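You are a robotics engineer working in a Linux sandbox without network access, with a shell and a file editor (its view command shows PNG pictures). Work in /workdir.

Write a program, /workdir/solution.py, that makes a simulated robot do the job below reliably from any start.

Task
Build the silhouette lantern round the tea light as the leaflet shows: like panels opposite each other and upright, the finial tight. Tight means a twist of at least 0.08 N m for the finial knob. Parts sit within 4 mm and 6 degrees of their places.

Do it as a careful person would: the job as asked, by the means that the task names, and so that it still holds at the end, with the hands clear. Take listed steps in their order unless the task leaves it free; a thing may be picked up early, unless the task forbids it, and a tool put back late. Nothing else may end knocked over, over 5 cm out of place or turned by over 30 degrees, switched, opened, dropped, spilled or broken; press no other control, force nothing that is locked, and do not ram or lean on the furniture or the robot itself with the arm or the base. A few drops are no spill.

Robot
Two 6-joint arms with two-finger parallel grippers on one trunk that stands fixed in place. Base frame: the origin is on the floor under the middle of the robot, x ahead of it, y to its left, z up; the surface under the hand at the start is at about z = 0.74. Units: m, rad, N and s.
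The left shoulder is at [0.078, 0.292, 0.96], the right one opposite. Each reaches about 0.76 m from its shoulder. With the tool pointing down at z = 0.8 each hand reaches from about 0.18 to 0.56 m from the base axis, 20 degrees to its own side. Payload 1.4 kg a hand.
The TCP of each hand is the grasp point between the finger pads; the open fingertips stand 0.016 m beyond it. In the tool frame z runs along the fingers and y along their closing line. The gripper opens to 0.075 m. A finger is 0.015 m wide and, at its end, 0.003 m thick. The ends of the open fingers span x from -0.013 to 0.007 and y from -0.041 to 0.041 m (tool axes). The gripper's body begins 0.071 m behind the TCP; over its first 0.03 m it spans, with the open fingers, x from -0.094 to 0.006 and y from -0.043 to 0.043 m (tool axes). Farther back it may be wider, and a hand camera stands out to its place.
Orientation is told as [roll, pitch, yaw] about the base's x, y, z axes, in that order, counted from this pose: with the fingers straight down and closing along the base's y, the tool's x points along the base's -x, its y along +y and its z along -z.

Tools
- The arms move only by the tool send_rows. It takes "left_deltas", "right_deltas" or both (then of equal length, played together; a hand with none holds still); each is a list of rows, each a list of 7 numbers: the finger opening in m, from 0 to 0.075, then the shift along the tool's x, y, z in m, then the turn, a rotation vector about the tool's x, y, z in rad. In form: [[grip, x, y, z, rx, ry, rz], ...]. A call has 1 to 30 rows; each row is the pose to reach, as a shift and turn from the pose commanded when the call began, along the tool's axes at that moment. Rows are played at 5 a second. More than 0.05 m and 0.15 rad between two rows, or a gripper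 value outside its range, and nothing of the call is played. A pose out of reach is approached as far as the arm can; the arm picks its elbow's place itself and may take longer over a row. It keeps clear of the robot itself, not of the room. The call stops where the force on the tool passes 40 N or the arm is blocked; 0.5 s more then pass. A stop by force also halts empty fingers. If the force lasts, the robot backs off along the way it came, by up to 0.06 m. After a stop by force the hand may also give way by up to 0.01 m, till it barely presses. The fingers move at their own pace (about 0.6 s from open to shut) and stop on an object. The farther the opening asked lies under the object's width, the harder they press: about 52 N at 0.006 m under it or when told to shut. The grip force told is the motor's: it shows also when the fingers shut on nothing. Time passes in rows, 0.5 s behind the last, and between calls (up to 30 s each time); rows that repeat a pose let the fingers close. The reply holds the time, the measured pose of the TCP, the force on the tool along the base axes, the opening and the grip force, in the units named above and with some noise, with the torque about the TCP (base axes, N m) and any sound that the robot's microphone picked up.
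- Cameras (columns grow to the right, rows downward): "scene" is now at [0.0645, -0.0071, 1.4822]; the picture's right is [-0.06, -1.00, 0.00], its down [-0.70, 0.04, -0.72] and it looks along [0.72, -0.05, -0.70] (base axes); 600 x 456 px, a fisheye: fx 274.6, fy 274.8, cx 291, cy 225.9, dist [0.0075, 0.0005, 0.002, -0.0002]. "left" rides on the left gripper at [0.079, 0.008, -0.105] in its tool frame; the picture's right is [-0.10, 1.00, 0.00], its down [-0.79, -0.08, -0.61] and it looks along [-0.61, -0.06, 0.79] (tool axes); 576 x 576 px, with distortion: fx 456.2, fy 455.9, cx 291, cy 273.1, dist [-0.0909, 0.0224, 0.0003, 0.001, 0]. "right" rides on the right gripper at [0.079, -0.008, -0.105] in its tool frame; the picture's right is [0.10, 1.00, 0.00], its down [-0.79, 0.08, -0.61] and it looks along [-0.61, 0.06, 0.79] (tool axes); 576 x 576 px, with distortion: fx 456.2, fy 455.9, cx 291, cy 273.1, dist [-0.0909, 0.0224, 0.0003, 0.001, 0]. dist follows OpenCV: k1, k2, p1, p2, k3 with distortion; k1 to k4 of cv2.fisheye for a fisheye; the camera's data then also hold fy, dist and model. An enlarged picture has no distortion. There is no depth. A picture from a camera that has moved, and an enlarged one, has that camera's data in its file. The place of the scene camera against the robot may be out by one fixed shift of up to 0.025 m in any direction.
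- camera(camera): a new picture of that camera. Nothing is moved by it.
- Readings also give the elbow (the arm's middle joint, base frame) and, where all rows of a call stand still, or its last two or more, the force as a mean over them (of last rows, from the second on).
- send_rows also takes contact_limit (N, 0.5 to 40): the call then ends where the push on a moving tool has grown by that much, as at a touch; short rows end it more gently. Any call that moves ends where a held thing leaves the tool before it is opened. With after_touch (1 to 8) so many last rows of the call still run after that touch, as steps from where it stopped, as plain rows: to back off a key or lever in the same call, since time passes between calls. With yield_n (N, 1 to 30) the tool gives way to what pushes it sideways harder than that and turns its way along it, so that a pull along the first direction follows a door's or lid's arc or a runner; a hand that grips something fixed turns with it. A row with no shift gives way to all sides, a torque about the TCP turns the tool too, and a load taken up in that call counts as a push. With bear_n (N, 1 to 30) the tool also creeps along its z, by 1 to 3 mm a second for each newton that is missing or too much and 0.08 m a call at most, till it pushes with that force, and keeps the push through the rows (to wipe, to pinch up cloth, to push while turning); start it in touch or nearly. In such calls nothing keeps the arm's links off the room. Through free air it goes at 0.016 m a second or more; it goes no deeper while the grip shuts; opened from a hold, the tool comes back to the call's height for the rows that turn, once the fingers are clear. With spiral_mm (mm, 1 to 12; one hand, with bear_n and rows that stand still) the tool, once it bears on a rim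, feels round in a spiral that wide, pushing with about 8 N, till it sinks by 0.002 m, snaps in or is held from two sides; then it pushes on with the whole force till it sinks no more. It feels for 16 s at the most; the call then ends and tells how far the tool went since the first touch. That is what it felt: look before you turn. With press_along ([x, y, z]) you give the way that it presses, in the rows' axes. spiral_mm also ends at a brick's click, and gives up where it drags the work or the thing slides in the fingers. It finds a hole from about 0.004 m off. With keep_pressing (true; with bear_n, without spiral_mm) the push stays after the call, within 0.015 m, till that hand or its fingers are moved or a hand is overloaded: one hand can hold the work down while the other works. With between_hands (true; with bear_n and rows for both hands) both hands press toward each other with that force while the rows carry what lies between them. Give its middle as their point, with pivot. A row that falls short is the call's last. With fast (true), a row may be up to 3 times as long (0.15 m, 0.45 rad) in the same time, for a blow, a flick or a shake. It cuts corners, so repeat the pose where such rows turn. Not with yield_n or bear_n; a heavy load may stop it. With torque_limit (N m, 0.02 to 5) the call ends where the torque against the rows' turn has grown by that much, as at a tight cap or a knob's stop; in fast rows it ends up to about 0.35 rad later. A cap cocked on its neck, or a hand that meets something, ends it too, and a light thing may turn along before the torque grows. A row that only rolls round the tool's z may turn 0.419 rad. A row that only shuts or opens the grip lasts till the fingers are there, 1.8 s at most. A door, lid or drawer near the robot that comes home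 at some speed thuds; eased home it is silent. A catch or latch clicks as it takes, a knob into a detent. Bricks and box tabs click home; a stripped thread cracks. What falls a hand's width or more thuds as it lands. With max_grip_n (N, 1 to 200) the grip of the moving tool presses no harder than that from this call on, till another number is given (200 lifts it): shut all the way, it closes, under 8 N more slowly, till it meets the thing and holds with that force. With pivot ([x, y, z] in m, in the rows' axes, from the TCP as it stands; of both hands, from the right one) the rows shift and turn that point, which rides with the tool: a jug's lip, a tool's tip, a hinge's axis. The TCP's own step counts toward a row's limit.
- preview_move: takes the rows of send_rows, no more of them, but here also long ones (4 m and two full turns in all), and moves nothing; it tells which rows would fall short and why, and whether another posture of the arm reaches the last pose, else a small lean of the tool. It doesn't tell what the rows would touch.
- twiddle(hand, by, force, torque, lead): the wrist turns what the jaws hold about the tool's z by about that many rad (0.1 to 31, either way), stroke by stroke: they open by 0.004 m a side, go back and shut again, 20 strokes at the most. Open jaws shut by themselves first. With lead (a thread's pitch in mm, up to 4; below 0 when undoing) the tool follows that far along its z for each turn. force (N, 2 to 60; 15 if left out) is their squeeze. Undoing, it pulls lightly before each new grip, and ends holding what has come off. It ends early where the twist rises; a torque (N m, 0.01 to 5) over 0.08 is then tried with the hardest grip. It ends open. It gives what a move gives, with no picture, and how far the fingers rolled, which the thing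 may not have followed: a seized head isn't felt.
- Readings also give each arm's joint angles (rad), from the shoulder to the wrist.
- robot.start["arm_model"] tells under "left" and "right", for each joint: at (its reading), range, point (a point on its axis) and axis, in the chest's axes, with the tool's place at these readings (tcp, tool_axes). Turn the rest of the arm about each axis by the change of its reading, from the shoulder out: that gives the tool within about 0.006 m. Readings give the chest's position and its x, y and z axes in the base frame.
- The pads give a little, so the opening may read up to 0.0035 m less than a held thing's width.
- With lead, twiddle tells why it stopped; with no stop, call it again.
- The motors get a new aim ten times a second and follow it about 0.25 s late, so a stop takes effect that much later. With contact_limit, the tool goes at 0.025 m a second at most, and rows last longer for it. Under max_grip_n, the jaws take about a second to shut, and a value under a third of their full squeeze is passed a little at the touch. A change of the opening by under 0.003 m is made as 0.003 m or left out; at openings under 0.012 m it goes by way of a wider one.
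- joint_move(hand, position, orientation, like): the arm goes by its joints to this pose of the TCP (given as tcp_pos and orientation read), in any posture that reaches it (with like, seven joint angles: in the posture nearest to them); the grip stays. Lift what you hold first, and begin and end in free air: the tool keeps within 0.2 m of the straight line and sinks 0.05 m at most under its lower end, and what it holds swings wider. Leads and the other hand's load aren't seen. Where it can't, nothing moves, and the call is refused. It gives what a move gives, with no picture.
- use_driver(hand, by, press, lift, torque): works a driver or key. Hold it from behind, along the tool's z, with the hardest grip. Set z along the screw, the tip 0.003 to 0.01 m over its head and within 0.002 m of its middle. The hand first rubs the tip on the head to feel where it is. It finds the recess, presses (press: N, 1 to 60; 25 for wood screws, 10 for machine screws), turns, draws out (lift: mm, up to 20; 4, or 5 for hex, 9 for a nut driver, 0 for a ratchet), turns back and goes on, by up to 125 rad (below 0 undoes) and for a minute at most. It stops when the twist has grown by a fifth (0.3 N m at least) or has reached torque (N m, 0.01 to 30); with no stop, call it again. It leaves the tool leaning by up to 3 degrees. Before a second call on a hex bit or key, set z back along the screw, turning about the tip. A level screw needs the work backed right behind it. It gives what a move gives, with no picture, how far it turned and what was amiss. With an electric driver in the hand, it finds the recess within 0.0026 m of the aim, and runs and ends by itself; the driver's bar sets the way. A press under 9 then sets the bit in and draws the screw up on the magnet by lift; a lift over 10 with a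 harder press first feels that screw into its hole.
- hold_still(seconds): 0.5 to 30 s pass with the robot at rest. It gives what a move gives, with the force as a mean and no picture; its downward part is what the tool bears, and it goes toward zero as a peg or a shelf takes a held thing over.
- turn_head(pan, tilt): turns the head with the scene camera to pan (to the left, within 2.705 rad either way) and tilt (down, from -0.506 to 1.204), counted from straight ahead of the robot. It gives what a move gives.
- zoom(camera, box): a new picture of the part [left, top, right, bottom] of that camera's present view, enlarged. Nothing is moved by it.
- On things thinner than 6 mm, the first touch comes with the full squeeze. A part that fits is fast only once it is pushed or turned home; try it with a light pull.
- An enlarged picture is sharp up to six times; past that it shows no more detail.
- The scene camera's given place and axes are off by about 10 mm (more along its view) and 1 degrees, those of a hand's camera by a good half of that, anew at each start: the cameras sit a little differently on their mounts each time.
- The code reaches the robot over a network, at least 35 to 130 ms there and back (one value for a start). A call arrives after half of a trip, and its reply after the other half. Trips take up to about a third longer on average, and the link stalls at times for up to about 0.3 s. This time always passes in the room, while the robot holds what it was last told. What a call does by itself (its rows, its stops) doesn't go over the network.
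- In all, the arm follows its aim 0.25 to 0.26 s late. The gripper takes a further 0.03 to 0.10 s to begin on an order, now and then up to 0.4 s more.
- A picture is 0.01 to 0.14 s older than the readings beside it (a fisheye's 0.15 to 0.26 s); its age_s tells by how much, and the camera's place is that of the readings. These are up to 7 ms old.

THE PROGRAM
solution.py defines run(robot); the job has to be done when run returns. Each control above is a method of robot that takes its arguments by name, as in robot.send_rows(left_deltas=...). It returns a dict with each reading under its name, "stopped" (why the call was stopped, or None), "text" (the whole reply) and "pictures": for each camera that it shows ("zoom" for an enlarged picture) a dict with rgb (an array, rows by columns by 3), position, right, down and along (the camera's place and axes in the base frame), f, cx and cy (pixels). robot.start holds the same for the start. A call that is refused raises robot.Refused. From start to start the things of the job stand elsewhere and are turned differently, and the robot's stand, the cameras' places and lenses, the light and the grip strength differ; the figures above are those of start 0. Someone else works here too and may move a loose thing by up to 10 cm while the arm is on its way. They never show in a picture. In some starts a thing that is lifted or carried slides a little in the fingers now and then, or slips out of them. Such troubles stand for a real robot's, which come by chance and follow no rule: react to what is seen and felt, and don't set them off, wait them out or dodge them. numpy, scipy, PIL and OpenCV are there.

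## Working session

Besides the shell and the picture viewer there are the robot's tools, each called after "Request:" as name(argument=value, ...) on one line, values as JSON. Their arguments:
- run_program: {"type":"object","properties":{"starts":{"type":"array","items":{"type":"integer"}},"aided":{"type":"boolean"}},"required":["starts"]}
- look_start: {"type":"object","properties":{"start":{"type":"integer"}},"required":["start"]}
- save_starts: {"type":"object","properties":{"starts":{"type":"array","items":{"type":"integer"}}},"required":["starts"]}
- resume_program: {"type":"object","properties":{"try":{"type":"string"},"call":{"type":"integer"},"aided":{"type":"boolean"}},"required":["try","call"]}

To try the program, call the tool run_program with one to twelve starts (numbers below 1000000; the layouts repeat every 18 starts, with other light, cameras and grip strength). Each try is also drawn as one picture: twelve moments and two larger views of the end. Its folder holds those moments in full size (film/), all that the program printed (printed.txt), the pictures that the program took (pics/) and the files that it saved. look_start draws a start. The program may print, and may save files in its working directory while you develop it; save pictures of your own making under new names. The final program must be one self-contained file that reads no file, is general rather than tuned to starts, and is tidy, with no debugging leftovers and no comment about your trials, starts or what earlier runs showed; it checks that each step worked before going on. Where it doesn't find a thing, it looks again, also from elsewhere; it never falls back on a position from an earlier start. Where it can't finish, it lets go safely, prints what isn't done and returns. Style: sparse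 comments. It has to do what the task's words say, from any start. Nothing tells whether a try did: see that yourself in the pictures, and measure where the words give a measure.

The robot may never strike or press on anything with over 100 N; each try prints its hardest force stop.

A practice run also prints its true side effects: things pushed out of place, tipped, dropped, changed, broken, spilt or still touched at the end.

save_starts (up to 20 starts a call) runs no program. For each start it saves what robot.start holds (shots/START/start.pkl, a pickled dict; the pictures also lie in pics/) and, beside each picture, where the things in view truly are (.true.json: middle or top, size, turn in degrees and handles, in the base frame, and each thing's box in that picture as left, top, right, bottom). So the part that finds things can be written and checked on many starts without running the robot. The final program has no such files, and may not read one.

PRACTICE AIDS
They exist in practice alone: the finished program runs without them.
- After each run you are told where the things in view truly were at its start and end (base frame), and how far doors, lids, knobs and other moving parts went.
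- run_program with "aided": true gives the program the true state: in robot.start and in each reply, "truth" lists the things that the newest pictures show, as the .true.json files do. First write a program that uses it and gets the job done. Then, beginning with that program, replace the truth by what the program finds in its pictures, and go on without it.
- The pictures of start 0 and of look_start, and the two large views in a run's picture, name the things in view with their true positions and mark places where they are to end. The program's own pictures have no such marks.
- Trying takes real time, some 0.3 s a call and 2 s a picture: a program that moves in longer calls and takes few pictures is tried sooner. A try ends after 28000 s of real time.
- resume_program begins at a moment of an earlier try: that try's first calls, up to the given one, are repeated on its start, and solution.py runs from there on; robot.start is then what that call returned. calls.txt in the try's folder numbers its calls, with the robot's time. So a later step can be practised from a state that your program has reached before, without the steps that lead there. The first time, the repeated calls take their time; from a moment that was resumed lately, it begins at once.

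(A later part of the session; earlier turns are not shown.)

```bash
cd /workdir && cat src/a_geom.py src/b_shape.py src/c_vision.py src/d_models.py
```

```text
from contextlib import suppress
from functools import cached_property, lru_cache
from itertools import product

import numpy as np
from PIL import Image, ImageDraw
from scipy import ndimage as ndi
from scipy.optimize import least_squares
from scipy.sparse.csgraph import dijkstra
from scipy.spatial import ConvexHull
from scipy.spatial.transform import Rotation

MM = 0.001
DEG = np.pi / 180
EX, EY, EZ = np.eye(3)
DOWN = np.diag([-1.0, 1.0, -1.0])


class Failed(Exception):
    pass


# ---------------------------------------------------------------- geometry

def unit(v):
    return v / np.linalg.norm(v, axis=-1, keepdims=True)


def turn(w):
    a = np.sqrt(w[0] ** 2 + w[1] ** 2 + w[2] ** 2)
    if a < 1e-12:
        return np.eye(3)
    k = np.array([[0, -w[2], w[1]], [w[2], 0, -w[0]], [-w[1], w[0], 0]]) / a
    return np.eye(3) + np.sin(a) * k + (1 - np.cos(a)) * k @ k


def turn_of(R):
    return Rotation.from_matrix(R[:3, :3]).as_rotvec()


def pose(p=(0, 0, 0), R=None):
    T = np.eye(4)
    T[:3, 3] = p
    if R is not None:
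        T[:3, :3] = R
    return T


def twist(x):
    return pose(x[:3], turn(x[3:6]))


def twist_of(T):
    return np.r_[T[:3, 3], turn_of(T)]


def inv(T):
    return pose(-T[:3, :3].T @ T[:3, 3], T[:3, :3].T)


def apply(T, P):
    return np.asarray(P, float) @ T[:3, :3].T + T[:3, 3]


def gap(A, B):
    """Shift and turn from pose A to pose B, in the outer frame."""
    return np.r_[B[:3, 3] - A[:3, 3], turn_of(B[:3, :3] @ A[:3, :3].T)]


def nudged(T, d):
    d = np.r_[d, np.zeros(6 - len(d))]
    return pose(T[:3, 3] + d[:3], turn(d[3:]) @ T[:3, :3])


def swung(T, point, w):
    """Pose T turned by the rotation vector w about a point of the outer frame."""
    return pose(point, turn(w)) @ pose(-np.asarray(point)) @ T


def between(A, B, n):
    return [nudged(A, gap(A, B) * k / n) for k in range(1, n + 1)]


def jacobian(fn, x, step=1e-6):
    y = fn(x)
    return y, np.stack([(fn(x + step * e) - y) / step for e in np.eye(len(x))], -1)


def wrap(a, period=2 * np.pi):
    return (a + period / 2) % period - period / 2


def level_axes(T):
    return turn(np.arctan2(T[1, 0], T[0, 0]) * EZ)


def squared(T, like, turns):
    """Pose T, turned about its z by whole parts of a turn to come nearest to another."""
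    return max((T @ pose(R=turn(2 * np.pi * k / turns * EZ)) for k in range(turns)), key=lambda P: P[:3, 0] @ like[:3, 0])


# ---------------------------------------------------------------- shapes

DARK = np.ones(3) / np.sqrt(3)
GREENER = np.array([-0.35, 1.4, -0.5])
ANY = np.zeros(3)


def edge(a, b, face, out, behind=ANY, tint=ANY, step=3 * MM):
    """Samples of an edge: point, tangent, face normal, way off the face, a normal that has to
    look away from the camera, and the colour change met on leaving the face."""
    a, b = np.asarray(a, float), np.asarray(b, float)
    n = max(1, round(np.linalg.norm(b - a) / step))
    points = a + (b - a) * (0.05 + 0.9 * (np.arange(n)[:, None] + 0.5) / n)
    return np.c_[points, np.tile(np.r_[unit(b - a), face, out, behind, tint], (n, 1))]


def outline(points, tint=ANY, folds=None, step=3 * MM):
    """The edges of a convex piece: its silhouette and, if a tint is given for them, its sharp folds."""
    hull = ConvexHull(points)
    normals, found = hull.equations[:, :3], []
    for i, corners in enumerate(hull.simplices):
        for k, j in enumerate(hull.neighbors[i]):
            cos = normals[i] @ normals[j]
            if cos < 0.9999:
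                a, b = hull.points[np.delete(corners, k)]
                out = unit(normals[j] - cos * normals[i])
                found.append(edge(a, b, normals[i], out, normals[j], tint, step))
                if folds is not None and cos < 0.9 and tuple(normals[i, ::-1]) > tuple(normals[j, ::-1]):
                    found.append(edge(a, b, normals[i], out, -normals[j], folds, step))
    return np.vstack(found)


def square(centre, half, inward, tint, step):
    sign = -1 if inward else 1
    return np.vstack([edge(centre + half * (d - e), centre + half * (d + e), EZ, sign * d, ANY, tint, step)
                      for d, e in ((EX, EY), (EY, EX), (-EX, EY), (-EY, EX))])


def box(xs, ys, zs):
    return np.array([[x, y, z] for x in xs for y in ys for z in zs]) * MM


def lathe(profile, n=36):
    a = np.arange(n) * 2 * np.pi / n
    return np.vstack([np.c_[r * np.cos(a), r * np.sin(a), np.full(n, z)] for r, z in profile]) * MM


class Shape:
    """Convex pieces, which hide and obstruct, and the edges that are looked for in pictures."""

    def __init__(self, pieces, edges=(), black=False):
        self.pieces, self.black = pieces, black
        self.planes = [np.unique(ConvexHull(p).equations.round(7), axis=0) for p in pieces]
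        self.edges = np.vstack(edges) if len(edges) else np.zeros((0, 18))


class Frame:
    """A pose, in the world or on a parent; with a spread it is free to be fitted."""

    def __init__(self, T, spread=None, parent=None, shape=None):
        self.T, self.parent, self.shape = T, parent, shape
        self.spread = None if spread is None else np.asarray(spread, float) * MM
        self.support = 0.0

    @property
    def edges(self):
        return self.shape.edges

    def world(self):
        return self.T if self.parent is None else self.parent.world() @ self.T

    def chain(self):
        return [self] + (self.parent.chain() if self.parent else [])


def corners_of(body):
    return apply(body.world(), np.vstack(body.shape.pieces))


# ---------------------------------------------------------------- model fitting in pictures

class View:
    def __init__(self, picture, eye=None):
        self.rgb, self.f = picture["rgb"], picture["f"]
        self.centre = np.array([picture["cx"], picture["cy"]])
        self.size = np.array(self.rgb.shape[1::-1])
        self.eye = eye or Frame(told_pose(picture))
        self.soft = self.smoothed(0.9)
        self.grain = float(np.median(np.abs(self.soft[:, 2:] - self.soft[:, :-2])))
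        self.slopes = {}

    def smoothed(self, blur):
        return ndi.gaussian_filter(np.sqrt(self.rgb.astype(np.float32) + 4), (blur, blur, 0))

    def pixels(self, world):
        P = apply(inv(self.eye.world()), world)
        return P[..., :2] / np.maximum(P[..., 2:], 1e-3) * self.f + self.centre

    def rays(self, uv):
        uv = (np.asarray(uv, float) - self.centre) / self.f
        return unit(np.concatenate([uv, np.ones_like(uv[..., :1])], -1)) @ self.eye.world()[:3, :3].T

    def holds(self, uv, margin=5):
        return ((uv > margin) & (uv < self.size - 1 - margin)).all(-1)

    def colours(self, uv):
        at = [uv[..., 1], uv[..., 0]]
        return np.stack([ndi.map_coordinates(self.soft[..., k], at, order=1, mode="nearest") for k in range(3)], -1)

    def slope(self, blur):
        if blur not in self.slopes:
            slopes = np.gradient(self.smoothed(blur) * 2.5 * blur, axis=(1, 0))
            self.slopes[blur] = np.stack([s.astype(np.float16) for s in slopes], -1)
        return self.slopes[blur]

    @cached_property
    def masks(self):
        r, g, b = np.moveaxis(self.soft ** 2, -1, 0)
        red, blue = r / g, b / g
        green = (red < 0.86) & (g > 24)
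        level = np.median(g[green]) if green.mean() > 0.02 else 0.6 * np.median(g)
        plain, warm = (np.abs(red - 1.03) < 0.16) & (blue > 0.75), (red > 0.8) & (blue < 0.4)
        black = np.maximum(r, g) < 0.4 * level
        return {"green": green, "grey": plain & (g > 0.5 * level), "white": plain & (g > 1.3 * level), "black": black,
                "paper": plain & (g > 1.6 * level), "lit": ~black, "warm": warm, "copper": red > 1.6, "rosy": red > 1.3,
                "brass": warm & (np.abs(red - 1.32) < 0.3), "dull": ~green & (red < 1.5) & (np.maximum(r, g) < level)}


def told_pose(picture):
    u, _, vt = np.linalg.svd(np.array([picture["right"], picture["down"], picture["along"]]).T)
    return pose(picture["position"], u @ vt)


def ray_hits(origin, points, body, swell):
    """For rays from origin (0) through points (1): where each first enters the body, else inf."""
    back = inv(body.world())
    start = apply(back, origin)
    ways = apply(back, points) - start
    first = np.full(len(points), np.inf)
    for planes in body.shape.planes:
        height = planes[:, :3] @ start + planes[:, 3] - swell
        if (height < 0).all():
            continue
        rate = ways @ planes[:, :3].T
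        t = -height / np.where(np.abs(rate) < 1e-12, 1e-12, rate)
        enter = np.where(rate < 0, t, 0).max(1)
        leave = np.where(rate >= 0, t, np.inf).min(1)
        first = np.where(enter < leave, np.minimum(first, enter), first)
    return first


def visible_edges(view, body, others):
    T, origin = body.world(), view.eye.world()[:3, 3]
    E = body.edges
    towards = unit(apply(inv(T), origin) - E[:, :3])
    E = E[((E[:, 6:9] * towards).sum(1) > 0) & ((E[:, 12:15] * towards).sum(1) <= 0)]
    E = E[view.holds(view.pixels(apply(T, E[:, :3])))]
    points = apply(T, E[:, :3])
    keep = ray_hits(origin, points, body, -0.15 * MM) > 0.999
    for other in others:
        if other is not body:
            hit = ray_hits(origin, points, other, 0)
            keep &= np.isinf(hit) if body.shape.black and other.shape.black else hit > 0.997
    return E[keep]


def projected(view, T, E):
    points = apply(T, E[:, :3])
    uv = view.pixels(points)
    along = unit(view.pixels(points + 1e-5 * E[:, 3:6] @ T[:3, :3].T) - uv)
    normal = np.c_[-along[:, 1], along[:, 0]]
    outward = view.pixels(points + 1e-5 * E[:, 9:12] @ T[:3, :3].T) - uv
    return uv, normal * np.where((normal * outward).sum(1) < 0, -1, 1)[:, None]


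def contrast(change, tint):
    return np.where(tint.any(-1), (change * tint).sum(-1), np.linalg.norm(change, axis=-1))


def edge_score(view, uv, normal, tint, blur):
    """How well edges with these normals show at uv (any leading axes), from 0 to 1."""
    at = np.clip(np.rint(uv).astype(int), 0, view.size - 1)
    slope = view.slope(blur)[at[..., 1], at[..., 0]].astype(np.float32)
    across = contrast((slope * normal[..., None, :]).sum(-1), tint)
    along = np.linalg.norm(slope[..., 0] * normal[..., 1:] - slope[..., 1] * normal[..., :1], axis=-1)
    across = np.maximum(across - along, 0)
    return across / (across + 0.8) * view.holds(uv, 0)


def best_shift(view, uv, normal, tint, reach):
    shift, pick = np.zeros(2), slice(None, None, 1 + len(uv) // 160)
    while reach > 2:
        step = max(1, int(np.ceil(reach / 18)))
        line = np.arange(-np.ceil(reach / step), np.ceil(reach / step) + 1) * step
        grid = np.stack(np.meshgrid(line, line), -1).reshape(-1, 2)
        score = edge_score(view, uv[pick] + shift + grid[:, None], normal[pick], tint[pick], 1 + (step > 1) + (step > 3))
        shift = shift + grid[np.argmax(score.mean(1) * (1 - 0.15 * (grid ** 2).sum(1) / reach ** 2))]
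        reach = 1.5 * step
    return shift


def placed_edge_score(view, P, along, out, tint, blur):
    """The same for samples of edges that are given in the camera's axes."""
    xy = P[..., :2] / np.maximum(P[..., 2:], 1e-3)
    normal = unit(along[..., :2] - xy * along[..., 2:])[..., ::-1] * [-1, 1]
    normal *= np.sign((normal * (out[..., :2] - xy * out[..., 2:])).sum(-1, keepdims=True))
    return edge_score(view, xy * view.f + view.centre, normal, tint, blur)


def pose_scores(view, E, poses, blur):
    """The mean score of a body's visible edges at each of many like poses."""
    E, scores = E[::1 + len(E) // 150], []
    for T in np.array_split(inv(view.eye.world()) @ poses, 1 + len(poses) // 1500):
        P, along, out = (E[:, k:k + 3] @ T[:, :3, :3].transpose(0, 2, 1) for k in (0, 3, 9))
        scores.append(placed_edge_score(view, P + T[:, None, :3, 3], along, out, E[:, 15:], blur).mean(1))
    return np.concatenate(scores)


def outline_scores(view, E, poses, blur):
    """The mean score of those edges that face the camera, at each of many poses that may be quite unlike."""
    T = inv(view.eye.world()) @ poses
    origins = np.linalg.inv(T)[:, :3, 3]
    face, behind = (origins @ N.T - (E[:, :3] * N).sum(1) for N in (E[:, 6:9], E[:, 12:15]))
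    i, k = np.nonzero((face > 0) & (behind <= 0))
    P, along, out = (np.einsum("nij,nj->ni", T[i, :3, :3], E[k, c:c + 3]) for c in (0, 3, 9))
    scores = placed_edge_score(view, P + T[i, :3, 3], along, out, E[k, 15:], blur)
    return np.bincount(i, scores, len(T)) / (np.bincount(i, minlength=len(T)) + 8)


def grid(*lines):
    """Poses for all combinations of shifts along x, y, z and turns about them."""
    x = np.stack(np.meshgrid(*lines, indexing="ij"), -1).reshape(-1, 6)
    poses = np.tile(np.eye(4), (len(x), 1, 1))
    poses[:, :3, 3], poses[:, :3, :3] = x[:, :3], Rotation.from_rotvec(x[:, 3:]).as_matrix()
    return poses


def span(reach, step):
    return np.arange(-round(reach / step), round(reach / step) + 1) * step


def seek(views, body, bodies, poses, soft=0.6):
    """The one of these poses in the world at which the body's edges show best, and its score."""
    total, count = np.zeros(len(poses)), 1e-9
    for view in views:
        E = visible_edges(view, body, bodies)
        if len(E) > 8:
            scale = view.f / np.linalg.norm(body.world()[:3, 3] - view.eye.world()[:3, 3])
            total += len(E) * pose_scores(view, E, poses, int(np.clip(soft * MM * scale + 0.5, 1, 3)))
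            count += len(E)
    return poses[total.argmax()], total.max() / count


def find_edges(view, uv, normal, tint, reach):
    s = np.arange(-np.ceil(reach) - 1.5, np.ceil(reach) + 1.6, 0.5)
    along = np.c_[-normal[:, 1], normal[:, 0]][:, None]
    line = uv[:, None] + s[:, None] * normal[:, None]
    profile = sum(view.colours(line + k * along) for k in (-2.2, 0, 2.2)) / 3
    rise, s = contrast(profile[:, 4:] - profile[:, :-4], tint[:, None]), s[2:-2]
    a, b, c = rise[:, :-2], rise[:, 1:-1], rise[:, 2:]
    merit = np.where((b >= a) & (b >= c), b * np.exp(-0.5 * (s[1:-1] / reach) ** 2), -1)
    rows, i = np.arange(len(uv)), merit.argmax(1)
    a, b, c = a[rows, i], b[rows, i], c[rows, i]
    offset = s[1:-1][i] + 0.25 * (a - c) / np.minimum(a - 2 * b + c, -1e-6)
    floor = 0.06 + 3 * view.grain
    weight = np.clip(b / floor - 1, 0, 1) * (merit[rows, i] > 0)
    return uv + np.clip(offset, s[0], s[-1])[:, None] * normal, weight


def fit(views, bodies, reach, pairs, stages=(1.0, 0.7, 0.45, 0.3, 0.3)):
    """Moves the free frames of the views and bodies till the bodies' edges lie on those of the
    pictures. reach (m) is how far a body may appear from where it is expected. Each body's
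    support becomes the share of its visible edges that was found."""
    free = []
    for frame in [f for start in [v.eye for v in views] + bodies for f in start.chain()]:
        if frame.spread is not None and frame not in free:
            free.append(frame)
    priors = [f.T for f in free]
    matches = []
    for stage, width in enumerate(stages):
        matches = []
        for view, body in pairs:
            E = visible_edges(view, body, bodies)
            if len(E) < 4:
                continue
            T = body.world()
            scale = view.f / np.linalg.norm(apply(T, E[:, :3].mean(0)) - view.eye.world()[:3, 3])
            uv, normal = projected(view, T, E)
            if stage < 2:
                uv = uv + best_shift(view, uv, normal, E[:, 15:], reach * scale / (1 + 3 * stage))
            leash = max(1.5, width * (1.2 * MM + 0.15 * reach * (stage < 2)) * scale + 0.6)
            found, weight = find_edges(view, uv, normal, E[:, 15:], leash)
            matches.append((view, body, E, found, normal, weight, leash, 0.4 + 0.12 * MM * scale))
        for _ in range(4):
            adjust(free, priors, matches)
    for body in bodies:
        body.shares = {}
    for view, body, E, found, normal, weight, _, noise in matches:
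        miss = ((view.pixels(apply(body.world(), E[:, :3])) - found) * normal).sum(1)
        body.shares[view] = (((np.abs(miss) < 1.5 * noise) & (weight > 0.3)).sum(), len(E))
    for body in bodies:
        hits, total = np.sum([(0, 4), *body.shares.values()], 0)
        body.support = hits / total
    return matches


def adjust(free, priors, matches):
    if not free:
        return
    spread = np.concatenate([f.spread for f in free])
    H = np.diag(spread ** -2)
    g = np.concatenate([twist_of(inv(T) @ f.T) for T, f in zip(priors, free)]) / spread ** 2
    for view, body, E, found, normal, weight, leash, noise in matches:
        points, eye = apply(body.world(), E[:, :3]), view.eye.world()
        P = apply(inv(eye), points)
        miss = ((P[:, :2] / P[:, 2:] * view.f + view.centre - found) * normal).sum(1)
        pull = np.c_[normal, -(normal * P[:, :2]).sum(1) / P[:, 2]] * view.f / P[:, 2:] @ eye[:3, :3].T
        J = np.zeros((len(E), len(spread)))
        for sign, start in ((1, body), (-1, view.eye)):
            for frame in start.chain():
                if frame in free:
                    F, k = frame.world(), 6 * free.index(frame)
                    J[:, k:k + 6] += sign * np.c_[pull @ F[:3, :3], np.cross(points - F[:3, 3], pull) @ F[:3, :3]]
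        w = weight / (1 + (miss / (0.3 * leash)) ** 2) / noise ** 2
        H += J.T @ (J * w[:, None])
        g += J.T @ (w * miss)
    step = -np.linalg.solve(H, g)
    for k, frame in enumerate(free):
        frame.T = frame.T @ twist(step[6 * k:6 * k + 6])


# ---------------------------------------------------------------- the kit and the gripper (mm)

PAPER = unit(np.array([0.2, 0.3, 0.9]))
SOCKET = 36 * MM
BASE_HEIGHT = 26 * MM
TABLE_TOP, BOARD_TOP, BOARD_HALF = 0.74, 0.749, np.array([0.15, 0.33])
CORNERS = [np.array([a, b, 0]) * SOCKET for a, b in ((1, -1), (1, 1), (-1, -1), (-1, 1))]


def base_shape():
    a = np.arange(40) * np.pi / 20
    ring = [edge(r * MM * (d - 0.05 * e) + 6.2 * MM * EZ, r * MM * (d + 0.05 * e) + 6.2 * MM * EZ, EZ, s * d, s * d)
            for d, e in zip(np.c_[np.cos(a), np.sin(a), 0 * a], np.c_[-np.sin(a), np.cos(a), 0 * a])
            for r, s in ((22.6, 1), (20.4, -1))]
    holes = [square(c, 6.25 * MM, True, -DARK, 2.2 * MM) for c in CORNERS]
    sides = outline(box((-54, 54), (-54, 54), (-18, -1)), ANY, ANY)
    edges = [square(ANY, 54 * MM, False, ANY, 4 * MM), sides[np.abs(sides[:, 5]) > 0.5], *holes, *ring]
    return Shape([box((-54, 54), (-54, 54), (-26, 0))], edges)


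def post_shape(tint):
    """Origin at the middle of its foot."""
    tenon, shaft = box((-5.7, 5.7), (-5.7, 5.7), (0, 20)), box((-5.85, 5.85), (-5.85, 5.85), (20, 108))
    E, F = outline(tenon, tint, step=0.8 * MM), outline(shaft, tint, step=2.5 * MM)
    edges = [E[E[:, 2] < 0.1 * MM], E[np.abs(E[:, 5]) > 0.5][::3], F[np.abs(F[:, 5]) > 0.5]]
    crown = np.array([[5.9, -5.9], [5.9, -1.7], [3.2, -1.7], [3.2, 1.7], [5.9, 1.7], [5.9, 5.9]])
    for k in range(4):
        line = np.c_[crown, np.full(6, 108)] * MM @ turn(k * 90 * DEG * EZ)
        edges += [edge(a, b, EZ, unit(np.cross(b - a, EZ)), step=1.4 * MM) for a, b in zip(line, line[1:])]
    return Shape([tenon, shaft], edges, black=True)


def panel_shape():
    """Origin at the middle of its lower edge, x along that edge."""
    plate = box((-32.5, 32.5), (-1.2, 1.2), (0, 86))
    edges = [outline(plate, folds=ANY)]
    for side in (1, -1):
        window = box((-26.5, 26.5), (1.2 * side,), (6, 80))[[0, 1, 3, 2, 0]]
        for a, b in zip(window, window[1:]):
            inward = unit(window[:4].mean(0) - (a + b) / 2)
            edges.append(edge(a, b, side * EY, inward, inward, PAPER))
    return Shape([plate], edges)


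def turned_shape(profiles):
    edges = []
    for profile in profiles:
        wide = max(profile)[0] > 5
        E = outline(lathe(profile, 36 if wide else 16), ANY, ANY, 2.5 * MM)
        crowded = wide & (np.hypot(E[:, 0], E[:, 1]) < 4 * MM) & (np.arctan2(E[:, 1], E[:, 0]) % (40 * DEG) > 10 * DEG)
        edges.append(E[~crowded])
    return Shape([lathe(p, 12) for p in profiles], edges)


def roof_shape():
    skirt = box((-46, 46), (-46, 46), (0, 7))
    hat = np.vstack([box((-48, 48), (-48, 48), (7, 9)), box((-14, 14), (-14, 14), (30,))])
    knob = turned_shape([[(13.9, 30), (13.9, 49)], [(2.9, 49), (2.9, 54), (2, 55)]])
    edges = np.vstack([outline(skirt, step=4 * MM), outline(hat, ANY, ANY, 4 * MM), knob.edges])
    hidden = np.isclose(edges[:, 2, None], np.array([30, 49]) * MM).any(1) & (edges[:, 8] < -0.5)
    return Shape([skirt, hat] + knob.pieces, [edges[~hidden]])


def finger_shape(opening):
    edges = []
    for side in (1, -1):
        tip, kink, shoulder, nail, heel, back = (
            np.array([[4.5, 2.2, 14.9], [6.6, 6.3, -14.6], [7, 19.5, -46], [4.5, -0.6, 14.9], [-8.2, -0.6, 14.7],
                      [-34.6, 0.3, -18.9]]) * MM + opening / 2 * EY) * [1, side, 1]
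        out = side * EY
        edges += [edge(tip, kink, EX, out, ANY, DARK), edge(kink, shoulder, EX, out, ANY, DARK),
                  edge(nail, tip, EX, EZ, ANY, DARK, 1.4 * MM), edge(nail, heel, -out, EZ, ANY, DARK),
                  edge(heel, back, -out, -EX, ANY, DARK)]
    return Shape([], edges)


@lru_cache(None)
def gripper_shape(opening):
    y = opening / 2 - 0.6
    pieces = [box((-94, 7), (-47, 47), (-101, -71)), box((-84, -14), (-30, 30), (-205, -101)),
              box((-14, 80), (-12, 12), (-135, -123)), box((79, 111), (-22, 22), (-145, -112))]
    for side in (1, -1):
        levels = [box(xs, (side * y, side * (y + t)), zs) for xs, t, zs in (
            ((-10, 6), 4, (16,)), ((-34, 7), 8, (-14.6,)), ((-62, 8), 20, (-42,)), ((-94, 8), 28, (-54, -72)))]
        pieces += [np.vstack(pair) for pair in zip(levels, levels[1:])]
    return Shape(pieces, black=True)


BASE, POST, PANEL, ROOF = base_shape(), post_shape(DARK), panel_shape(), roof_shape()
LYING_POST = post_shape(GREENER)
LIGHT = turned_shape([[(18, 0), (19, 1), (19, 18)], [(1.9, 18), (3.6, 23.5), (0.6, 35)]])
FINIAL = turned_shape([[(11, 0), (11, 8)], [(11, 8.2), (13, 12.3), (13, 21.3), (8.1, 28.3), (2.7, 31)]])
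FINGERTIPS = box((-9, 5), (0,), (15.5,))
PLINTH = Shape([box((-58, 58), (-58, 58), (-27, 1))])
RACK = Shape([box((-15, 15), (-88, 88), (0, 24))])
HOLDER = Shape([box((-25, 25), (-8, 8), (0, 14))])
BOARD = Shape([box((-400, 400), (-700, 700), (-50, 0))])
LEAFLET = Shape([box((0, 100), (-220, 220), (0, 275))])
TRUNK = Shape([box((-200, 135), (-380, 380), (0, 855)), box((-200, 45), (-150, 150), (855, 1600))])
HOLES = Shape([box((-6.5, 6.5), (-6.5, 6.5), (-1, -0.1)) + c for c in CORNERS], black=True)

# Colours that tell where to look for a thing: the colour, points of the thing, and the share of them that is enough.
LOOKS = {
    BASE: [("grey", box((-50, -25, 25, 50), (-50, -25, 25, 50), (0,)), 1)],
    POST: [("black", box((-2.5, 2.5), (-2.5, 2.5), range(45, 108, 10)), 1),
           ("lit", box((0,), (-16, 16), (50, 70, 90)), 0.7), ("lit", box((-3, 3), (-3, 3), (122, 128)), 0.7)],
    PANEL: [("warm", np.r_[box((-29.5, 29.5), (0,), range(23, 84, 12)), box(range(-20, 21, 10), (0,), (83,))], 1),
            ("white", box(range(-22, 23, 11), (0,), range(28, 78, 12)), 0.3)],
    ROOF: [("copper", box((-44, -22, 22, 44), (-44, -22, 22, 44), (9,)), 1)],
    LIGHT: [("white", lathe([(15, 4), (15, 16)], 10), 1)],
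    FINIAL: [("brass", lathe([(8, 4), (10, 12), (10, 20)], 8), 0.85)],
}
FALLEN = {
    POST: ("dull", box((-3.5, 3.5), (-3.5, 3.5), np.linspace(2, 106, 13)), 1),
    PANEL: ("paper", box((-23, -12, 12, 23), (0,), np.linspace(10, 76, 8)), 0.5),
    ROOF: ("rosy", np.r_[box((-44, 0, 44), (-44, 0, 44), (3,)), box((-25, 25), (-25, 25), (18,)), lathe([(11, 34), (11, 46)], 6)], 1),
    LIGHT: LOOKS[LIGHT][0],
    FINIAL: ("brass", lathe([(9, 2), (11, 12), (11, 21), (4, 28)], 8), 0.9),
}
# The right half of each panel's figure.
FIGURES = {"fir": [(0, 72), (13, 50), (7, 50), (18, 31), (11, 31), (23, 12), (0, 12)],
           "butterfly": [(0, 48), (11, 62), (26, 65), (26, 56), (17, 46), (8, 41), (17, 34), (22, 26), (18, 18), (9, 17), (0, 34)]}
```

```bash
cd /workdir && cat src/e_arm.py src/f_room.py src/g_parts.py
```

```text
# ---------------------------------------------------------------- arms

JOINTS = [0, 1, 3, 4, 5, 6]
OPEN = 0.075
LEVER = np.array([1, 1, 1, 0.15, 0.15, 0.15])
STIFFNESS = np.array([80, 80, 80, 10, 10, 10])


def upright(yaw, lean):
    """Tool axes with the closing line level, the camera behind and the fingers leaning ahead."""
    return turn(yaw * EZ) @ turn(-lean * EY) @ DOWN


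def framing(lens, eye, points, margin):
    """The square part of a camera's picture that holds these points."""
    P = apply(inv(eye), points)
    xy = P[:, :2] / np.maximum(P[:, 2:], 0.01)
    r = np.maximum(np.linalg.norm(xy, axis=1, keepdims=True), 1e-9)
    if lens["model"] == "fisheye":
        xy = xy * np.arctan(r) / r
    else:
        xy = xy * (1 + lens["dist"][0] * np.minimum(r, 1) ** 2 + lens["dist"][1] * np.minimum(r, 1) ** 4)
    size = np.array(lens["rgb"].shape[1::-1])
    uv = np.clip(xy * lens["f"] + [lens["cx"], lens["cy"]], 0, size)
    side = np.ptp(uv, axis=0).max() + 2 * margin * lens["f"] / max(P[:, 2].mean(), 0.05)
    side = np.clip(side, 70, size.min())
    corner = np.clip((uv.min(0) + uv.max(0) - side) / 2, 0, size - side)
    return [float(c) for c in (*corner, *(corner + side))]


class Arm:
    def __init__(self, robot, name):
        self.robot, self.name, self.side, self.twin = robot, name, 1 if name == "left" else -1, None
        model, chest = robot.start["arm_model"][name], np.array(robot.start["chest position"])
        self.zero = np.array(model["at"])[JOINTS]
        self.points = np.array(model["point"])[JOINTS] + chest
        self.axes = unit(np.array(model["axis"])[JOINTS])
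        self.low, self.high = np.array(model["range"])[JOINTS].T
        u, _, vt = np.linalg.svd(np.array(model["tool_axes"]).T)
        self.rest = pose(np.array(model["tcp"]) + chest, u @ vt)
        self.errors, self.sightings, self.patch = np.zeros(15), [], np.eye(4)
        self.hand, self.load, self.girth, self.errand = Frame(np.eye(4)), None, 0.0, []
        self.lash, self.bearing, self.idle_twists = 0.0, 0.0, []
        self.note(robot.start)
        self.lens = robot.start["pictures"][name]
        self.eye = Frame(inv(self.told) @ told_pose(self.lens), parent=self.hand)
        self.command, self.aim, self.grip = self.told, self.q, OPEN
        self.sag = np.array([0, -4, -3, 0, 0, 0]) * MM
        self.drag = np.array([9, 23, 15, 14, 11, 12]) * MM
        self.wide = self.joints(pose([0.17, self.side * 0.58, 1.0], upright(self.side, 0)))
        self.home = self.joints(pose([0.265, self.side * 0.44, 1.0], upright(0, 0)))

    def links(self, q):
        T, axes, points = np.eye(4), [], []
        for axis, point, angle in zip(self.axes, self.points, q - self.zero):
            axes.append(T[:3, :3] @ axis)
            points.append(apply(T, point))
            R = turn(axis * angle)
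            T = T @ pose(point - R @ point, R)
        return T @ self.rest, np.array(axes), np.array(points)

    def forward(self, q):
        return self.links(q)[0]

    def rates(self, q):
        T, axes, points = self.links(q)
        return T, np.r_[np.cross(axes, T[:3, 3] - points).T, axes.T]

    def inverse(self, goal, q):
        for _ in range(25):
            T, J = self.rates(q)
            miss = gap(T, goal)
            if np.abs(miss).max() < 2e-6:
                return q
            q = q + np.clip(np.linalg.solve(J.T @ J + 1e-6 * np.eye(6), J.T @ miss), -0.4, 0.4)
        return None

    def modelled(self, q, errors):
        return pose(errors[6:9]) @ self.forward(q + errors[:6]) @ twist(errors[9:])

    def tool(self, q):
        """Where the tool truly is at these joint readings, as far as the camera has told."""
        return self.modelled(q, self.errors) @ self.patch

    def leeway(self, q):
        return min((q - self.low).min(), (self.high - q).min(), q[2] - 0.25)

    def joints(self, goal, near=None, margin=0.02):
        if near is None:
            bearing = np.arctan2(*(goal[:3, 3] - self.points[0])[1::-1])
            yaw = np.arctan2(-goal[0, 1], goal[1, 1])
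            near = np.array([-self.side * bearing, 0.8, 1.1, 1.2, 1.57, self.side * wrap(yaw - bearing)])
        e = self.errors
        q = self.inverse(pose(-e[6:9]) @ goal @ inv(twist(e[9:]) @ self.patch), near + e[:6])
        return None if q is None or self.leeway(q - e[:6]) < margin else q - e[:6]

    def learn(self, lasting=True):
        """Takes in the hand's pose as a picture has just shown it."""
        if lasting:
            self.sightings = [s for s in self.sightings if np.abs(s[0] - self.q).max() > 0.06][-19:]
            self.sightings.append((self.q, self.hand.T))
            spread = np.array([50] * 6 + [20] * 3 + [2.5] * 3 + [8] * 3) * MM

            def misses(errors):
                rows = [gap(self.modelled(q, errors), T) * LEVER / (0.8 * MM) for q, T in self.sightings]
                return np.concatenate(rows + [errors / spread])

            for _ in range(3 if len(self.sightings) < 8 else 1):
                miss, J = jacobian(misses, self.errors)
                w = (1 + (miss / 3) ** 2) ** -0.25
                self.errors = self.errors - np.linalg.lstsq(J * w[:, None], miss * w, rcond=None)[0]
        self.patch = inv(self.modelled(self.q, self.errors)) @ self.hand.T

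    def note(self, reply):
        R = Rotation.from_euler("xyz", reply[self.name + "_orientation"]).as_matrix()
        self.told = pose(reply[self.name + "_tcp_pos"], R @ DOWN)
        read = np.array(reply[self.name + "_joint angles"])[JOINTS]
        q = self.inverse(self.told, read)
        self.motors = read if q is None else q
        self.bearing = np.clip(self.bearing, self.motors[0] - self.lash, self.motors[0] + self.lash)
        self.q = np.r_[self.bearing, self.motors[1:]]
        self.width = reply[self.name + "_gripper_width"]
        self.hand.T, self.hand.shape = self.tool(self.q), gripper_shape(round(self.width / MM))
        self.reply = reply

    def jump(self, q):
        """Goes there by the joints, which also makes the commanded pose known."""
        T = self.forward(q)
        angles = Rotation.from_matrix(T[:3, :3] @ DOWN).as_euler("xyz")
        self.note(self.robot.joint_move(hand=self.name, position=T[:3, 3].tolist(), orientation=angles.tolist(),
                                        like=np.insert(q, 2, 0).tolist()))
        self.command, self.aim = T, q

    def play(self, aims, rest=1, **options):
        """Sends joint aims as rows; says whether all were played. A stop sets both arms' commands to where they are."""
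        rows, last = [], self.aim
        for aim in aims:
            aim = np.clip(aim, self.low + 0.004, self.high - 0.004)
            step = gap(self.forward(last), self.forward(aim))
            n = int(max(np.linalg.norm(step[:3]) / 0.04, np.linalg.norm(step[3:]) / 0.13)) + 1
            rows += list(np.linspace(last, aim, n + 1)[1:])
            last = aim
        rows += [last] * rest
        for k in range(0, len(rows), 30):
            part = rows[k:k + 30]
            deltas = [[self.grip, *twist_of(inv(self.command) @ self.forward(q))] for q in part]
            reply = self.robot.send_rows(**{self.name + "_deltas": deltas}, **options)
            self.note(reply)
            self.command, self.aim = self.forward(part[-1]), part[-1]
            halted = [self, self.twin] if reply["stopped"] else [self] if "out of reach" in reply["text"] else []
            for arm in halted:
                arm.note(reply)
                arm.command, arm.aim = arm.told, arm.motors
            if self.load and self.width < max(self.girth - 6 * MM, 0.5 * MM):
                raise Failed("the %s has slipped out of the fingers" % self.unload().name)
            if halted:
                return False
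        return True

    def unload(self):
        part, self.load, self.errand = self.load, None, []
        part.T, part.parent, part.doubtful = part.world(), None, True
        return part

    def follow(self, path, loads=None):
        """Moves through joint positions, leading each joint by what its friction and its load take."""
        aims, last, way, lead = [], self.q, np.zeros(6), self.drag + self.lash * np.eye(6)[0]
        for k, q in enumerate(path):
            ahead = path[min(k + 3, len(path) - 1)] - last
            if way[0] * ahead[0] < -0.0012:
                self.bearing = last[0]
            way = np.where(np.abs(ahead) > 0.0012, np.sign(ahead), way)
            aims.append(q + self.sag + way * lead + (0 if loads is None else loads[k] / STIFFNESS))
            last = q
        move, done = last - self.q, self.play(aims)
        blocked = (last - self.q) @ move > 0.5 * move @ move and np.abs(move).max() > 0.018
        if done and loads is None and not blocked:
            miss = np.clip(last - self.q, -0.008, 0.008) * (np.abs(move) > 0.003)
            self.sag, self.drag = self.sag + 0.2 * miss, np.clip(self.drag + 0.12 * miss * way, 0.004, 0.04)
        return done

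    def path(self, poses):
        qs = [self.q]
        for T in poses:
            qs.append(self.joints(T, qs[-1], 0.0))
            if qs[-1] is None:
                raise Failed("a pose is out of reach")
        return qs[1:]

    def slide(self, goal, step=8 * MM):
        n = int(np.abs(gap(self.hand.T, goal) * LEVER).max() / step) + 2
        return self.follow(self.path(between(self.hand.T, goal, n)))

    def press(self, poses, point, force, start=None):
        """Goes through the poses while a point of the hand pushes with a force that grows from start."""
        path = self.path(poses)
        forces = np.linspace(force if start is None else start, force, len(path) + 1)[1:]
        loads = []
        for q, F in zip(path, forces):
            T, J = self.rates(q)
            loads.append(J.T @ np.r_[F, np.cross(T[:3, :3] @ point, F)])
        return self.follow(path, loads)

    def reach(self, goal, tolerance, point=ANY, tries=3):
        """Tells how far a point of the hand is left from its place."""
        def miss():
            return np.abs((apply(self.hand.T, point) - apply(goal, point)) * [1, 1, 0.7]).max()

        for _ in range(tries):
            if miss() > tolerance:
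                self.slide(goal)
        return miss()

    def rise(self, height):
        """Straight up, but leaning about the closing line where the arm can't get there otherwise."""
        for lean in (0, 0.08, -0.08, 0.16, -0.16, 0.3, -0.3, 0.5, -0.5):
            goal = nudged(self.hand.T, height * EZ) @ pose(R=turn(lean * EY))
            if self.joints(goal, self.q) is not None:
                break
        return self.slide(goal)

    def carry(self, pose_of_load):
        return self.slide(pose_of_load @ inv(self.load.T))

    def push(self, pose_of_load, rows, point, force, start=None):
        """Moves the load to a pose while a point of it pushes with a force."""
        goal = pose_of_load @ inv(self.load.T)
        swing = np.abs(self.path(between(self.hand.T, goal, rows))[-1] - self.q)[1:3].max()
        poses = between(self.hand.T, goal, max(rows, int(swing / 0.023)))
        return self.press(poses, apply(self.load.T, point), force, start)

    def relax(self):
        self.play([self.motors + self.sag])

    def set_grip(self, opening, **options):
        self.grip = float(opening)
        self.play([], **options)

    def view(self, points, margin):
        corners = framing(self.lens, self.eye.world(), points, margin)
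        return View(self.robot.zoom(camera=self.name, box=corners)["pictures"]["zoom"], self.eye)

    def calibrate(self):
        """Finds the camera's place on the gripper from the fingers' outlines."""
        shots = []
        for opening in (0.04, OPEN):
            self.set_grip(opening)
            self.play([], rest=3)
            picture = self.robot.zoom(camera=self.name, box=[40, 76, 540, 576])["pictures"]["zoom"]
            shots.append((picture, finger_shape(self.width)))
        best = None
        for depth in (0, -8 * MM, 8 * MM):
            eye = Frame(self.eye.T @ pose(depth * EZ), [4, 4, 8, 7, 7, 7])
            views = [View(picture, eye) for picture, _ in shots]
            fingers = [Frame(np.eye(4), shape=shape) for _, shape in shots]
            fit(views, fingers, 14 * MM, list(zip(views, fingers)))
            support = np.mean([f.support for f in fingers])
            if best is None or support > best[0]:
                best = support, eye.T
        if best[0] > 0.6:
            self.eye.T = best[1]
        return best[0] > 0.6


# ---------------------------------------------------------------- keeping clear

def placed(shape, T):
    R = T[:3, :3]
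    return [(apply(T, points), np.c_[planes[:, :3] @ R.T, planes[:, 3] - planes[:, :3] @ R.T @ T[:3, 3]])
            for points, planes in zip(shape.pieces, shape.planes)]


@lru_cache(None)
def beam(length):
    return Shape([box((-34, length + 34), (-36, 36), (-34, 34))])


def limbs(arm, q):
    """Upper arm, forearm and the two parts of the wrist."""
    _, axes, points = arm.links(q + arm.errors[:6])
    points, pieces = points + arm.errors[6:9], []
    wrist = points[4] + axes[4] * ((points[5] - points[4]) @ axes[4])
    for a, b in ((points[1], points[2]), (points[2], points[3]), (points[3], wrist), (wrist, points[4])):
        x = unit(b - a)
        pieces += placed(beam(round(np.linalg.norm(b - a) / MM)), pose(a, np.c_[x, axes[1], np.cross(x, axes[1])]))
    return pieces


def berth(arm, q, gripper):
    """The room left before the robot itself stops the gripper, short of its trunk and of the arm's shoulder."""
    P = apply(arm.forward(q), np.vstack(gripper.pieces))
    trunk = np.hypot(*np.maximum(P - TRUNK.pieces[0].max(0), 0).T[::2])
    return min(trunk.min() - 0.045, np.hypot(*(P[:32] - arm.points[0]).T[:2]).min() - 0.09)


def off_the_board(T, opening):
    """Whether all of a gripper at this pose but its fingertips keeps off the board."""
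    P = np.vstack(gripper_shape(round(opening / MM)).pieces)
    return apply(T, P[P[:, 2] < -0.02])[:, 2].min() > BOARD_TOP + 3 * MM


class Room:
    """What one arm has to keep clear of. The other arm counts as somewhat thicker than it is drawn here."""

    def __init__(self, arm, bodies, other=None):
        self.arm, self.known = arm, {}
        self.pieces = [p for b in bodies if arm.hand not in b.chain() for p in placed(b.shape, b.world())]
        self.swell = np.zeros(len(self.pieces))
        if other:
            self.add_arm(other, other.q)

    def add_arm(self, other, q):
        T = other.tool(q)
        pieces = placed(other.hand.shape, T) + limbs(other, q)
        pieces += placed(other.load.shape, T @ other.load.T) if other.load else []
        self.pieces, self.swell = self.pieces + pieces, np.r_[self.swell, np.full(len(pieces), 0.03)]

    @cached_property
    def bounds(self):
        return np.array([p.min(0) for p, _ in self.pieces]), np.array([p.max(0) for p, _ in self.pieces])

    def distance(self, pieces, enough=0.05):
        least, (low, high) = enough, self.bounds
        for points, planes in pieces:
            apart = np.maximum(low - points.max(0), points.min(0) - high).max(1)
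            for k in np.flatnonzero(apart - self.swell < least):
                corners, faces = self.pieces[k]
                least = min(least, max(apart[k], ((points @ faces[:, :3].T).min(0) + faces[:, 3]).max(),
                                       ((corners @ planes[:, :3].T).min(0) + planes[:, 3]).max()) - self.swell[k])
        return least

    def clearance(self, q, opening=None):
        """The least distance of the arm from the rest: as it is, or without a load at this opening."""
        arm, T = self.arm, self.arm.tool(q)
        shape = arm.hand.shape if opening is None else gripper_shape(round(opening / MM))
        pieces = placed(shape, T) + limbs(arm, q)
        if arm.load and opening is None:
            pieces += placed(arm.load.shape, T @ arm.load.T)
        return min(self.distance(pieces), berth(arm, q, shape))

    def trouble(self, T, opening):
        """How awkward a pose of the hand is; inf where it can't be taken."""
        key = (T.round(4) + 0.0).tobytes(), opening
            q = self.arm.joints(T, margin=0.04)
            clearance = -1 if q is None else self.clearance(q, opening)
            self.known[key] = np.inf if clearance < 1.5 * MM else (
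                3 * max(0, 1 - clearance / 0.012) ** 2 + 3 * max(0, 1 - self.arm.leeway(q) / 0.25) ** 2
                + 10 * max(0, 0.95 - q[2]) ** 2)

    def troubles(self, poses, opening):
        total = 0
        for T in poses:
            total += self.trouble(T, opening) if total < np.inf else 0
        return total

    def steps(self, a, b):
        n = int(np.abs((b - a) * [0.5, 0.5, 0.4, 0.3, 0.3, 0.15]).max() / 0.014) + 1
        return np.linspace(a, b, n + 1)[1:]

    def route(self, start, goal, margin=0.025):
        """Joint positions to pass on a clear way, or None."""
        arm = self.arm
        ends = [(arm.tool(q), self.clearance(q)) for q in (start, goal)]

        def clear(a, b):
            for q in self.steps(a, b)[::-1]:
                T = arm.tool(q)
                need = min(c - MM + 0.2 * np.linalg.norm(gap(T, E) * LEVER) for E, c in ends)
                if self.clearance(q) < min(need, margin):
                    return False
            return True

        if clear(start, goal):
            return [goal]
        rng, nodes = np.random.default_rng(1), [start, goal]
        for k in range(40):
            T = ends[k % 2][0] if k < 16 else arm.tool(start + rng.random() * (goal - start))
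            size = 0.3 + k / 30
            back = unit((arm.points[0] - T[:3, 3]) * [1, 1, 0])
            shift = EZ * rng.uniform(0.04, 0.16) + back * rng.uniform(0, 0.08) + rng.normal(size=3) * 0.03
            q = arm.joints(nudged(T, np.r_[shift, np.cross(EZ, back) * rng.uniform(0, 0.3)] * size))
            if q is not None and self.clearance(q) > margin:
                nodes.append(q)
        cost = np.array([[np.linalg.norm((a - b) * [1, 1, 1, 0.6, 0.6, 0.3]) + 0.15 for a in nodes] for b in nodes])
        tried = set()
        while True:
            total, before = dijkstra(cost, indices=0, return_predecessors=True)
            if np.isinf(total[1]):
                return None
            way = [1]
            while way[0]:
                way.insert(0, before[way[0]])
            for a, b in zip(way, way[1:]):
                if (a, b) not in tried and not clear(nodes[a], nodes[b]):
                    cost[a, b] = cost[b, a] = 0
                    break
                tried.add((a, b))
            else:
                return [nodes[k] for k in way[1:]]


# ---------------------------------------------------------------- parts, grips and the poses of each fitting

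LEANS = (0, 10, 20, 30, 40, 50, -10, -20)
QUARTERS = [turn(k * 90 * DEG * EZ) for k in range(4)]
POST_TILT, ROOF_SEAT, STUD_TOP, HEADROOM = 14, 81 * MM, 55 * MM, 11 * MM


def grips(heights, leans=LEANS, shifts=(0,), yaws=(0,)):
    """Costs and poses of the hand on an upright part, the lowest corner of the fingertips at one of these heights."""
    return [((lean / 35) ** 2 + 0.02 * abs(x) + 0.06 * (z - heights[0]),
             pose(R=turn(yaw * DEG * EZ)) @ pose(np.array([x, 0, z + 7 * abs(np.sin(lean * DEG))]) * MM,
                                                 upright(0, lean * DEG)) @ pose([0.001, 0, -0.016]))
            for z in heights for lean in leans for x in shifts for yaw in yaws]


def side_grips(places, depth, bias):
    """The same on a part that lies with its y up, at these places along its z and so far below it. bias is
    the cost of the tool's x and z pointing towards the part's top."""
    frames = [(0.03 * abs(z - places[0]), pose(z * MM * EZ, np.c_[EZ, EX, EY])) for z in places]
    return [(first + cost + np.linalg.norm(bias) + (F @ grip)[2, [0, 2]] @ bias, F @ grip)
            for first, F in frames for cost, grip in grips([-depth], (0, 15, 30, 45, -15, -25), yaws=(0, 180))]


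class Rest:
    """A way to stand on the board: its pose there, the turn after which it looks the same, a step of that turn,
    and how far the pose is in doubt (mm, mrad)."""

    def __init__(self, T, period, step, spread, stand=None):
        self.T, self.period, self.step, self.spread = T, period * DEG, step * DEG, np.array(spread, float)
        self.stand = stand


RESTS = {
    BASE: [Rest(pose(BASE_HEIGHT * EZ), 90, 2.5, [5, 5, 0.1, 0.1, 0.1, 50])],
    POST: [Rest(pose(), 90, 15, [3, 3, 0.1, 5, 5, 200], Shape([box((-15, 15), (-15, 15), (0, 24))]))],
    PANEL: [Rest(pose(R=turn(a * DEG * EX)), 180, 3, [3, 3, 0.1, 40, 0.1, 60], HOLDER) for a in (5, -5)],
    ROOF: [Rest(pose(), 90, 3, [5, 5, 0.1, 0.1, 0.1, 50])],
    LIGHT: [Rest(pose(), 0, 1, [5, 5, 0.1, 0.1, 0.1, 0.1]),
            Rest(pose(-2 * MM * EZ, turn(25 * DEG * EY)), 360, 15, [5, 5, 0.1, 50, 50, 0.1])],
    FINIAL: [Rest(pose(), 0, 1, [5, 5, 0.1, 0.1, 0.1, 0.1])],
}


# The play of the posts in their sockets and of the roof on them, and the finial's way down the stud.
SWAYS = {POST: grid([0], [0], [0], span(0.036, 0.004), span(0.036, 0.004), [0]),
         ROOF: grid(span(0.006, 0.001), span(0.006, 0.001), [0], [0], [0], span(0.105, 0.015)),
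         FINIAL: grid([0], [0], np.linspace(-7.2, -1, 32) * MM, [0], [0], [0])}
# Ways to slide between the fingers: a little, or far.
SLIPS = [grid(span(0.009, 0.0015), [0], span(0.024, 0.0015), [0], span(0.15, 0.025), [0]),
         grid(span(0.02, 0.002), [0], span(0.034, 0.002) - 0.012, [0], span(0.51, 0.03), [0])]
STRAYS = grid(span(0.021, 0.001), span(0.021, 0.001), [0], [0], [0], [0])


class Kind:
    """count: in the kit; turns: how many turns about z leave it the same; width: between the fingers;
    rise: the lift that frees it; force: of the grip; slack and play: how far its pose is in doubt where it stands
    and in the hand; stand: how deep it sits in its stand."""

    def __init__(self, shape, count, turns, holds, width, rise, force, slack, play, stand=0):
        self.count, self.stand = count, stand * MM
        self.shape, self.holds, self.width, self.rise, self.force = shape, holds, width * MM, rise * MM, force
        self.turns = [pose(R=turn(2 * np.pi * k / turns * EZ)) for k in range(turns)]
        self.slack, self.play = np.array(slack, float), np.array(play, float)
        self.wide, self.free = min(self.width + 18 * MM, OPEN), min(self.width + 11 * MM, OPEN)


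KINDS = {
    "tea light": Kind(LIGHT, 1, 24, grips([8]), 38, 45, 15, [4, 4, 0.7, 5, 5, 0.1], [3, 2, 3, 20, 40, 0.1]),
    "post": Kind(POST, 4, 4, grips([62, 70, 78]), 12, 40, 55, [4, 4, 0.5, 8, 8, 2], [3, 0.7, 3, 8, 30, 0.2], 24),
    "panel": Kind(PANEL, 4, 2, grips([55, 64], (0, 10, 20, 25, 30, 35, 40, 45), range(-14, 15, 7)), 2.4, 34, 45, [3, 3, 0.3, 20, 2, 10],
                  [3, 0.7, 3, 6, 30, 6], 14),
    "roof": Kind(ROOF, 1, 4, grips([33], yaws=range(0, 90, 15)), 28, 45, 45, [4, 4, 1, 5, 5, 30], [3, 3, 3, 30, 30, 30]),
    "finial": Kind(FINIAL, 1, 24, grips([10]), 26, 45, 20, [4, 4, 0.7, 5, 5, 0.1], [3, 2, 3, 15, 40, 0.1]),
}
LYING = {name: Kind(KINDS[name].shape, 0, 1, holds, width, 45, force, [4, 1.5, 4, 15, 40, 15], [0.5, 3, 3, 120, 8, 8])
         for name, holds, width, force in (("tea light", side_grips([9], 11, (0, 10)), 38, 15),
                                           ("post", side_grips([20, 12, 34, 55, 80, 98], 5, (3, -2)), 12, 40),
                                           ("panel", side_grips([20, 12, 34, 55, 75], 5, (3, -2)), 65, 12),
                                           ("finial", side_grips([16], 8, (0, 10)), 26, 20))}


class Part(Frame):
    """stands: it was found upright on the board or in its stand; lying: it is to be taken, or is held, from the side."""

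    def __init__(self, name, T, stands=True, doubtful=False):
        super().__init__(T, shape=KINDS[name].shape)
        self.name, self.stands, self.doubtful = name, stands, doubtful
        self.figure, self.seat, self.fitted, self.lying = None, None, False, False

    @property
    def kind(self):
        return (LYING if self.lying else KINDS)[self.name]

    @property
    def edges(self):
        """The upper face of a lying post can be as bright as the board."""
        return (LYING_POST if self.shape is POST and abs(self.world()[2, 2]) < 0.6 else self.shape).edges

    @property
    def height(self):
        return np.vstack(self.shape.pieces)[:, 2].max()

    def headroom(self, T, up=EZ):
        """The lift that takes the fingertips of a hand at this pose clear over the part."""
        tips = apply(T, FINGERTIPS)
        return max((corners_of(self) @ up).max() + HEADROOM - (tips @ up).min(), self.kind.rise)


def post_pose(socket, way, slack, height, tilt=POST_TILT):
    """A post leaning towards a corner of its socket, with its low corner slack short of it at a height (mm)."""
    corner = 5.7 * MM * way
    lean = turn(np.cross(EZ, unit(way)) * tilt * DEG)
    return socket @ pose(corner + (height * EZ - slack * way) * MM, lean) @ pose(-corner)


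def panel_pose(slot, x, y, z, roll=0, swing=0):
    """A panel with its first corner at x, y, z (mm) of the slot, the other corner raised and swung aside."""
    R = turn(swing * DEG * EZ) @ turn(-roll * DEG * EY)
    return slot @ pose(np.array([x, y, z]) * MM, R) @ pose(32.5 * MM * EX)


def light_uses(base):
    return [([base @ R, nudged(base @ R, 0.04 * EZ)], base @ R) for R in KINDS["tea light"].turns]


def post_uses(base, corner):
    sockets = [base @ pose(corner, R) for R in QUARTERS]
    return [([post_pose(socket, way, 3.5, 40), post_pose(socket, way, 3.5, 5), nudged(socket, -0.02 * EZ)], (socket, way))
            for socket in sockets for way in np.sign(CORNERS)]


def panel_uses(base, side):
    slots = [base @ pose(side * SOCKET, R) for R in QUARTERS if abs(R[:, 0] @ side) < 0.5]
    return [([slot, panel_pose(slot, -26.5, 0, 100, 12), panel_pose(slot, -32.5, 0, 80)], slot) for slot in slots]


def roof_uses(base):
    seats = [base @ pose(ROOF_SEAT * EZ, R) for R in QUARTERS]
    return [([T, nudged(T, 0.03 * EZ)], T) for T in seats]


def finial_uses(top):
    poses = [top @ R for R in KINDS["finial"].turns]
    return [([nudged(T, 0.02 * EZ), T @ pose(R=turn(-0.7 * EZ)), T @ pose(R=turn(0.7 * EZ))], T) for T in poses]
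```

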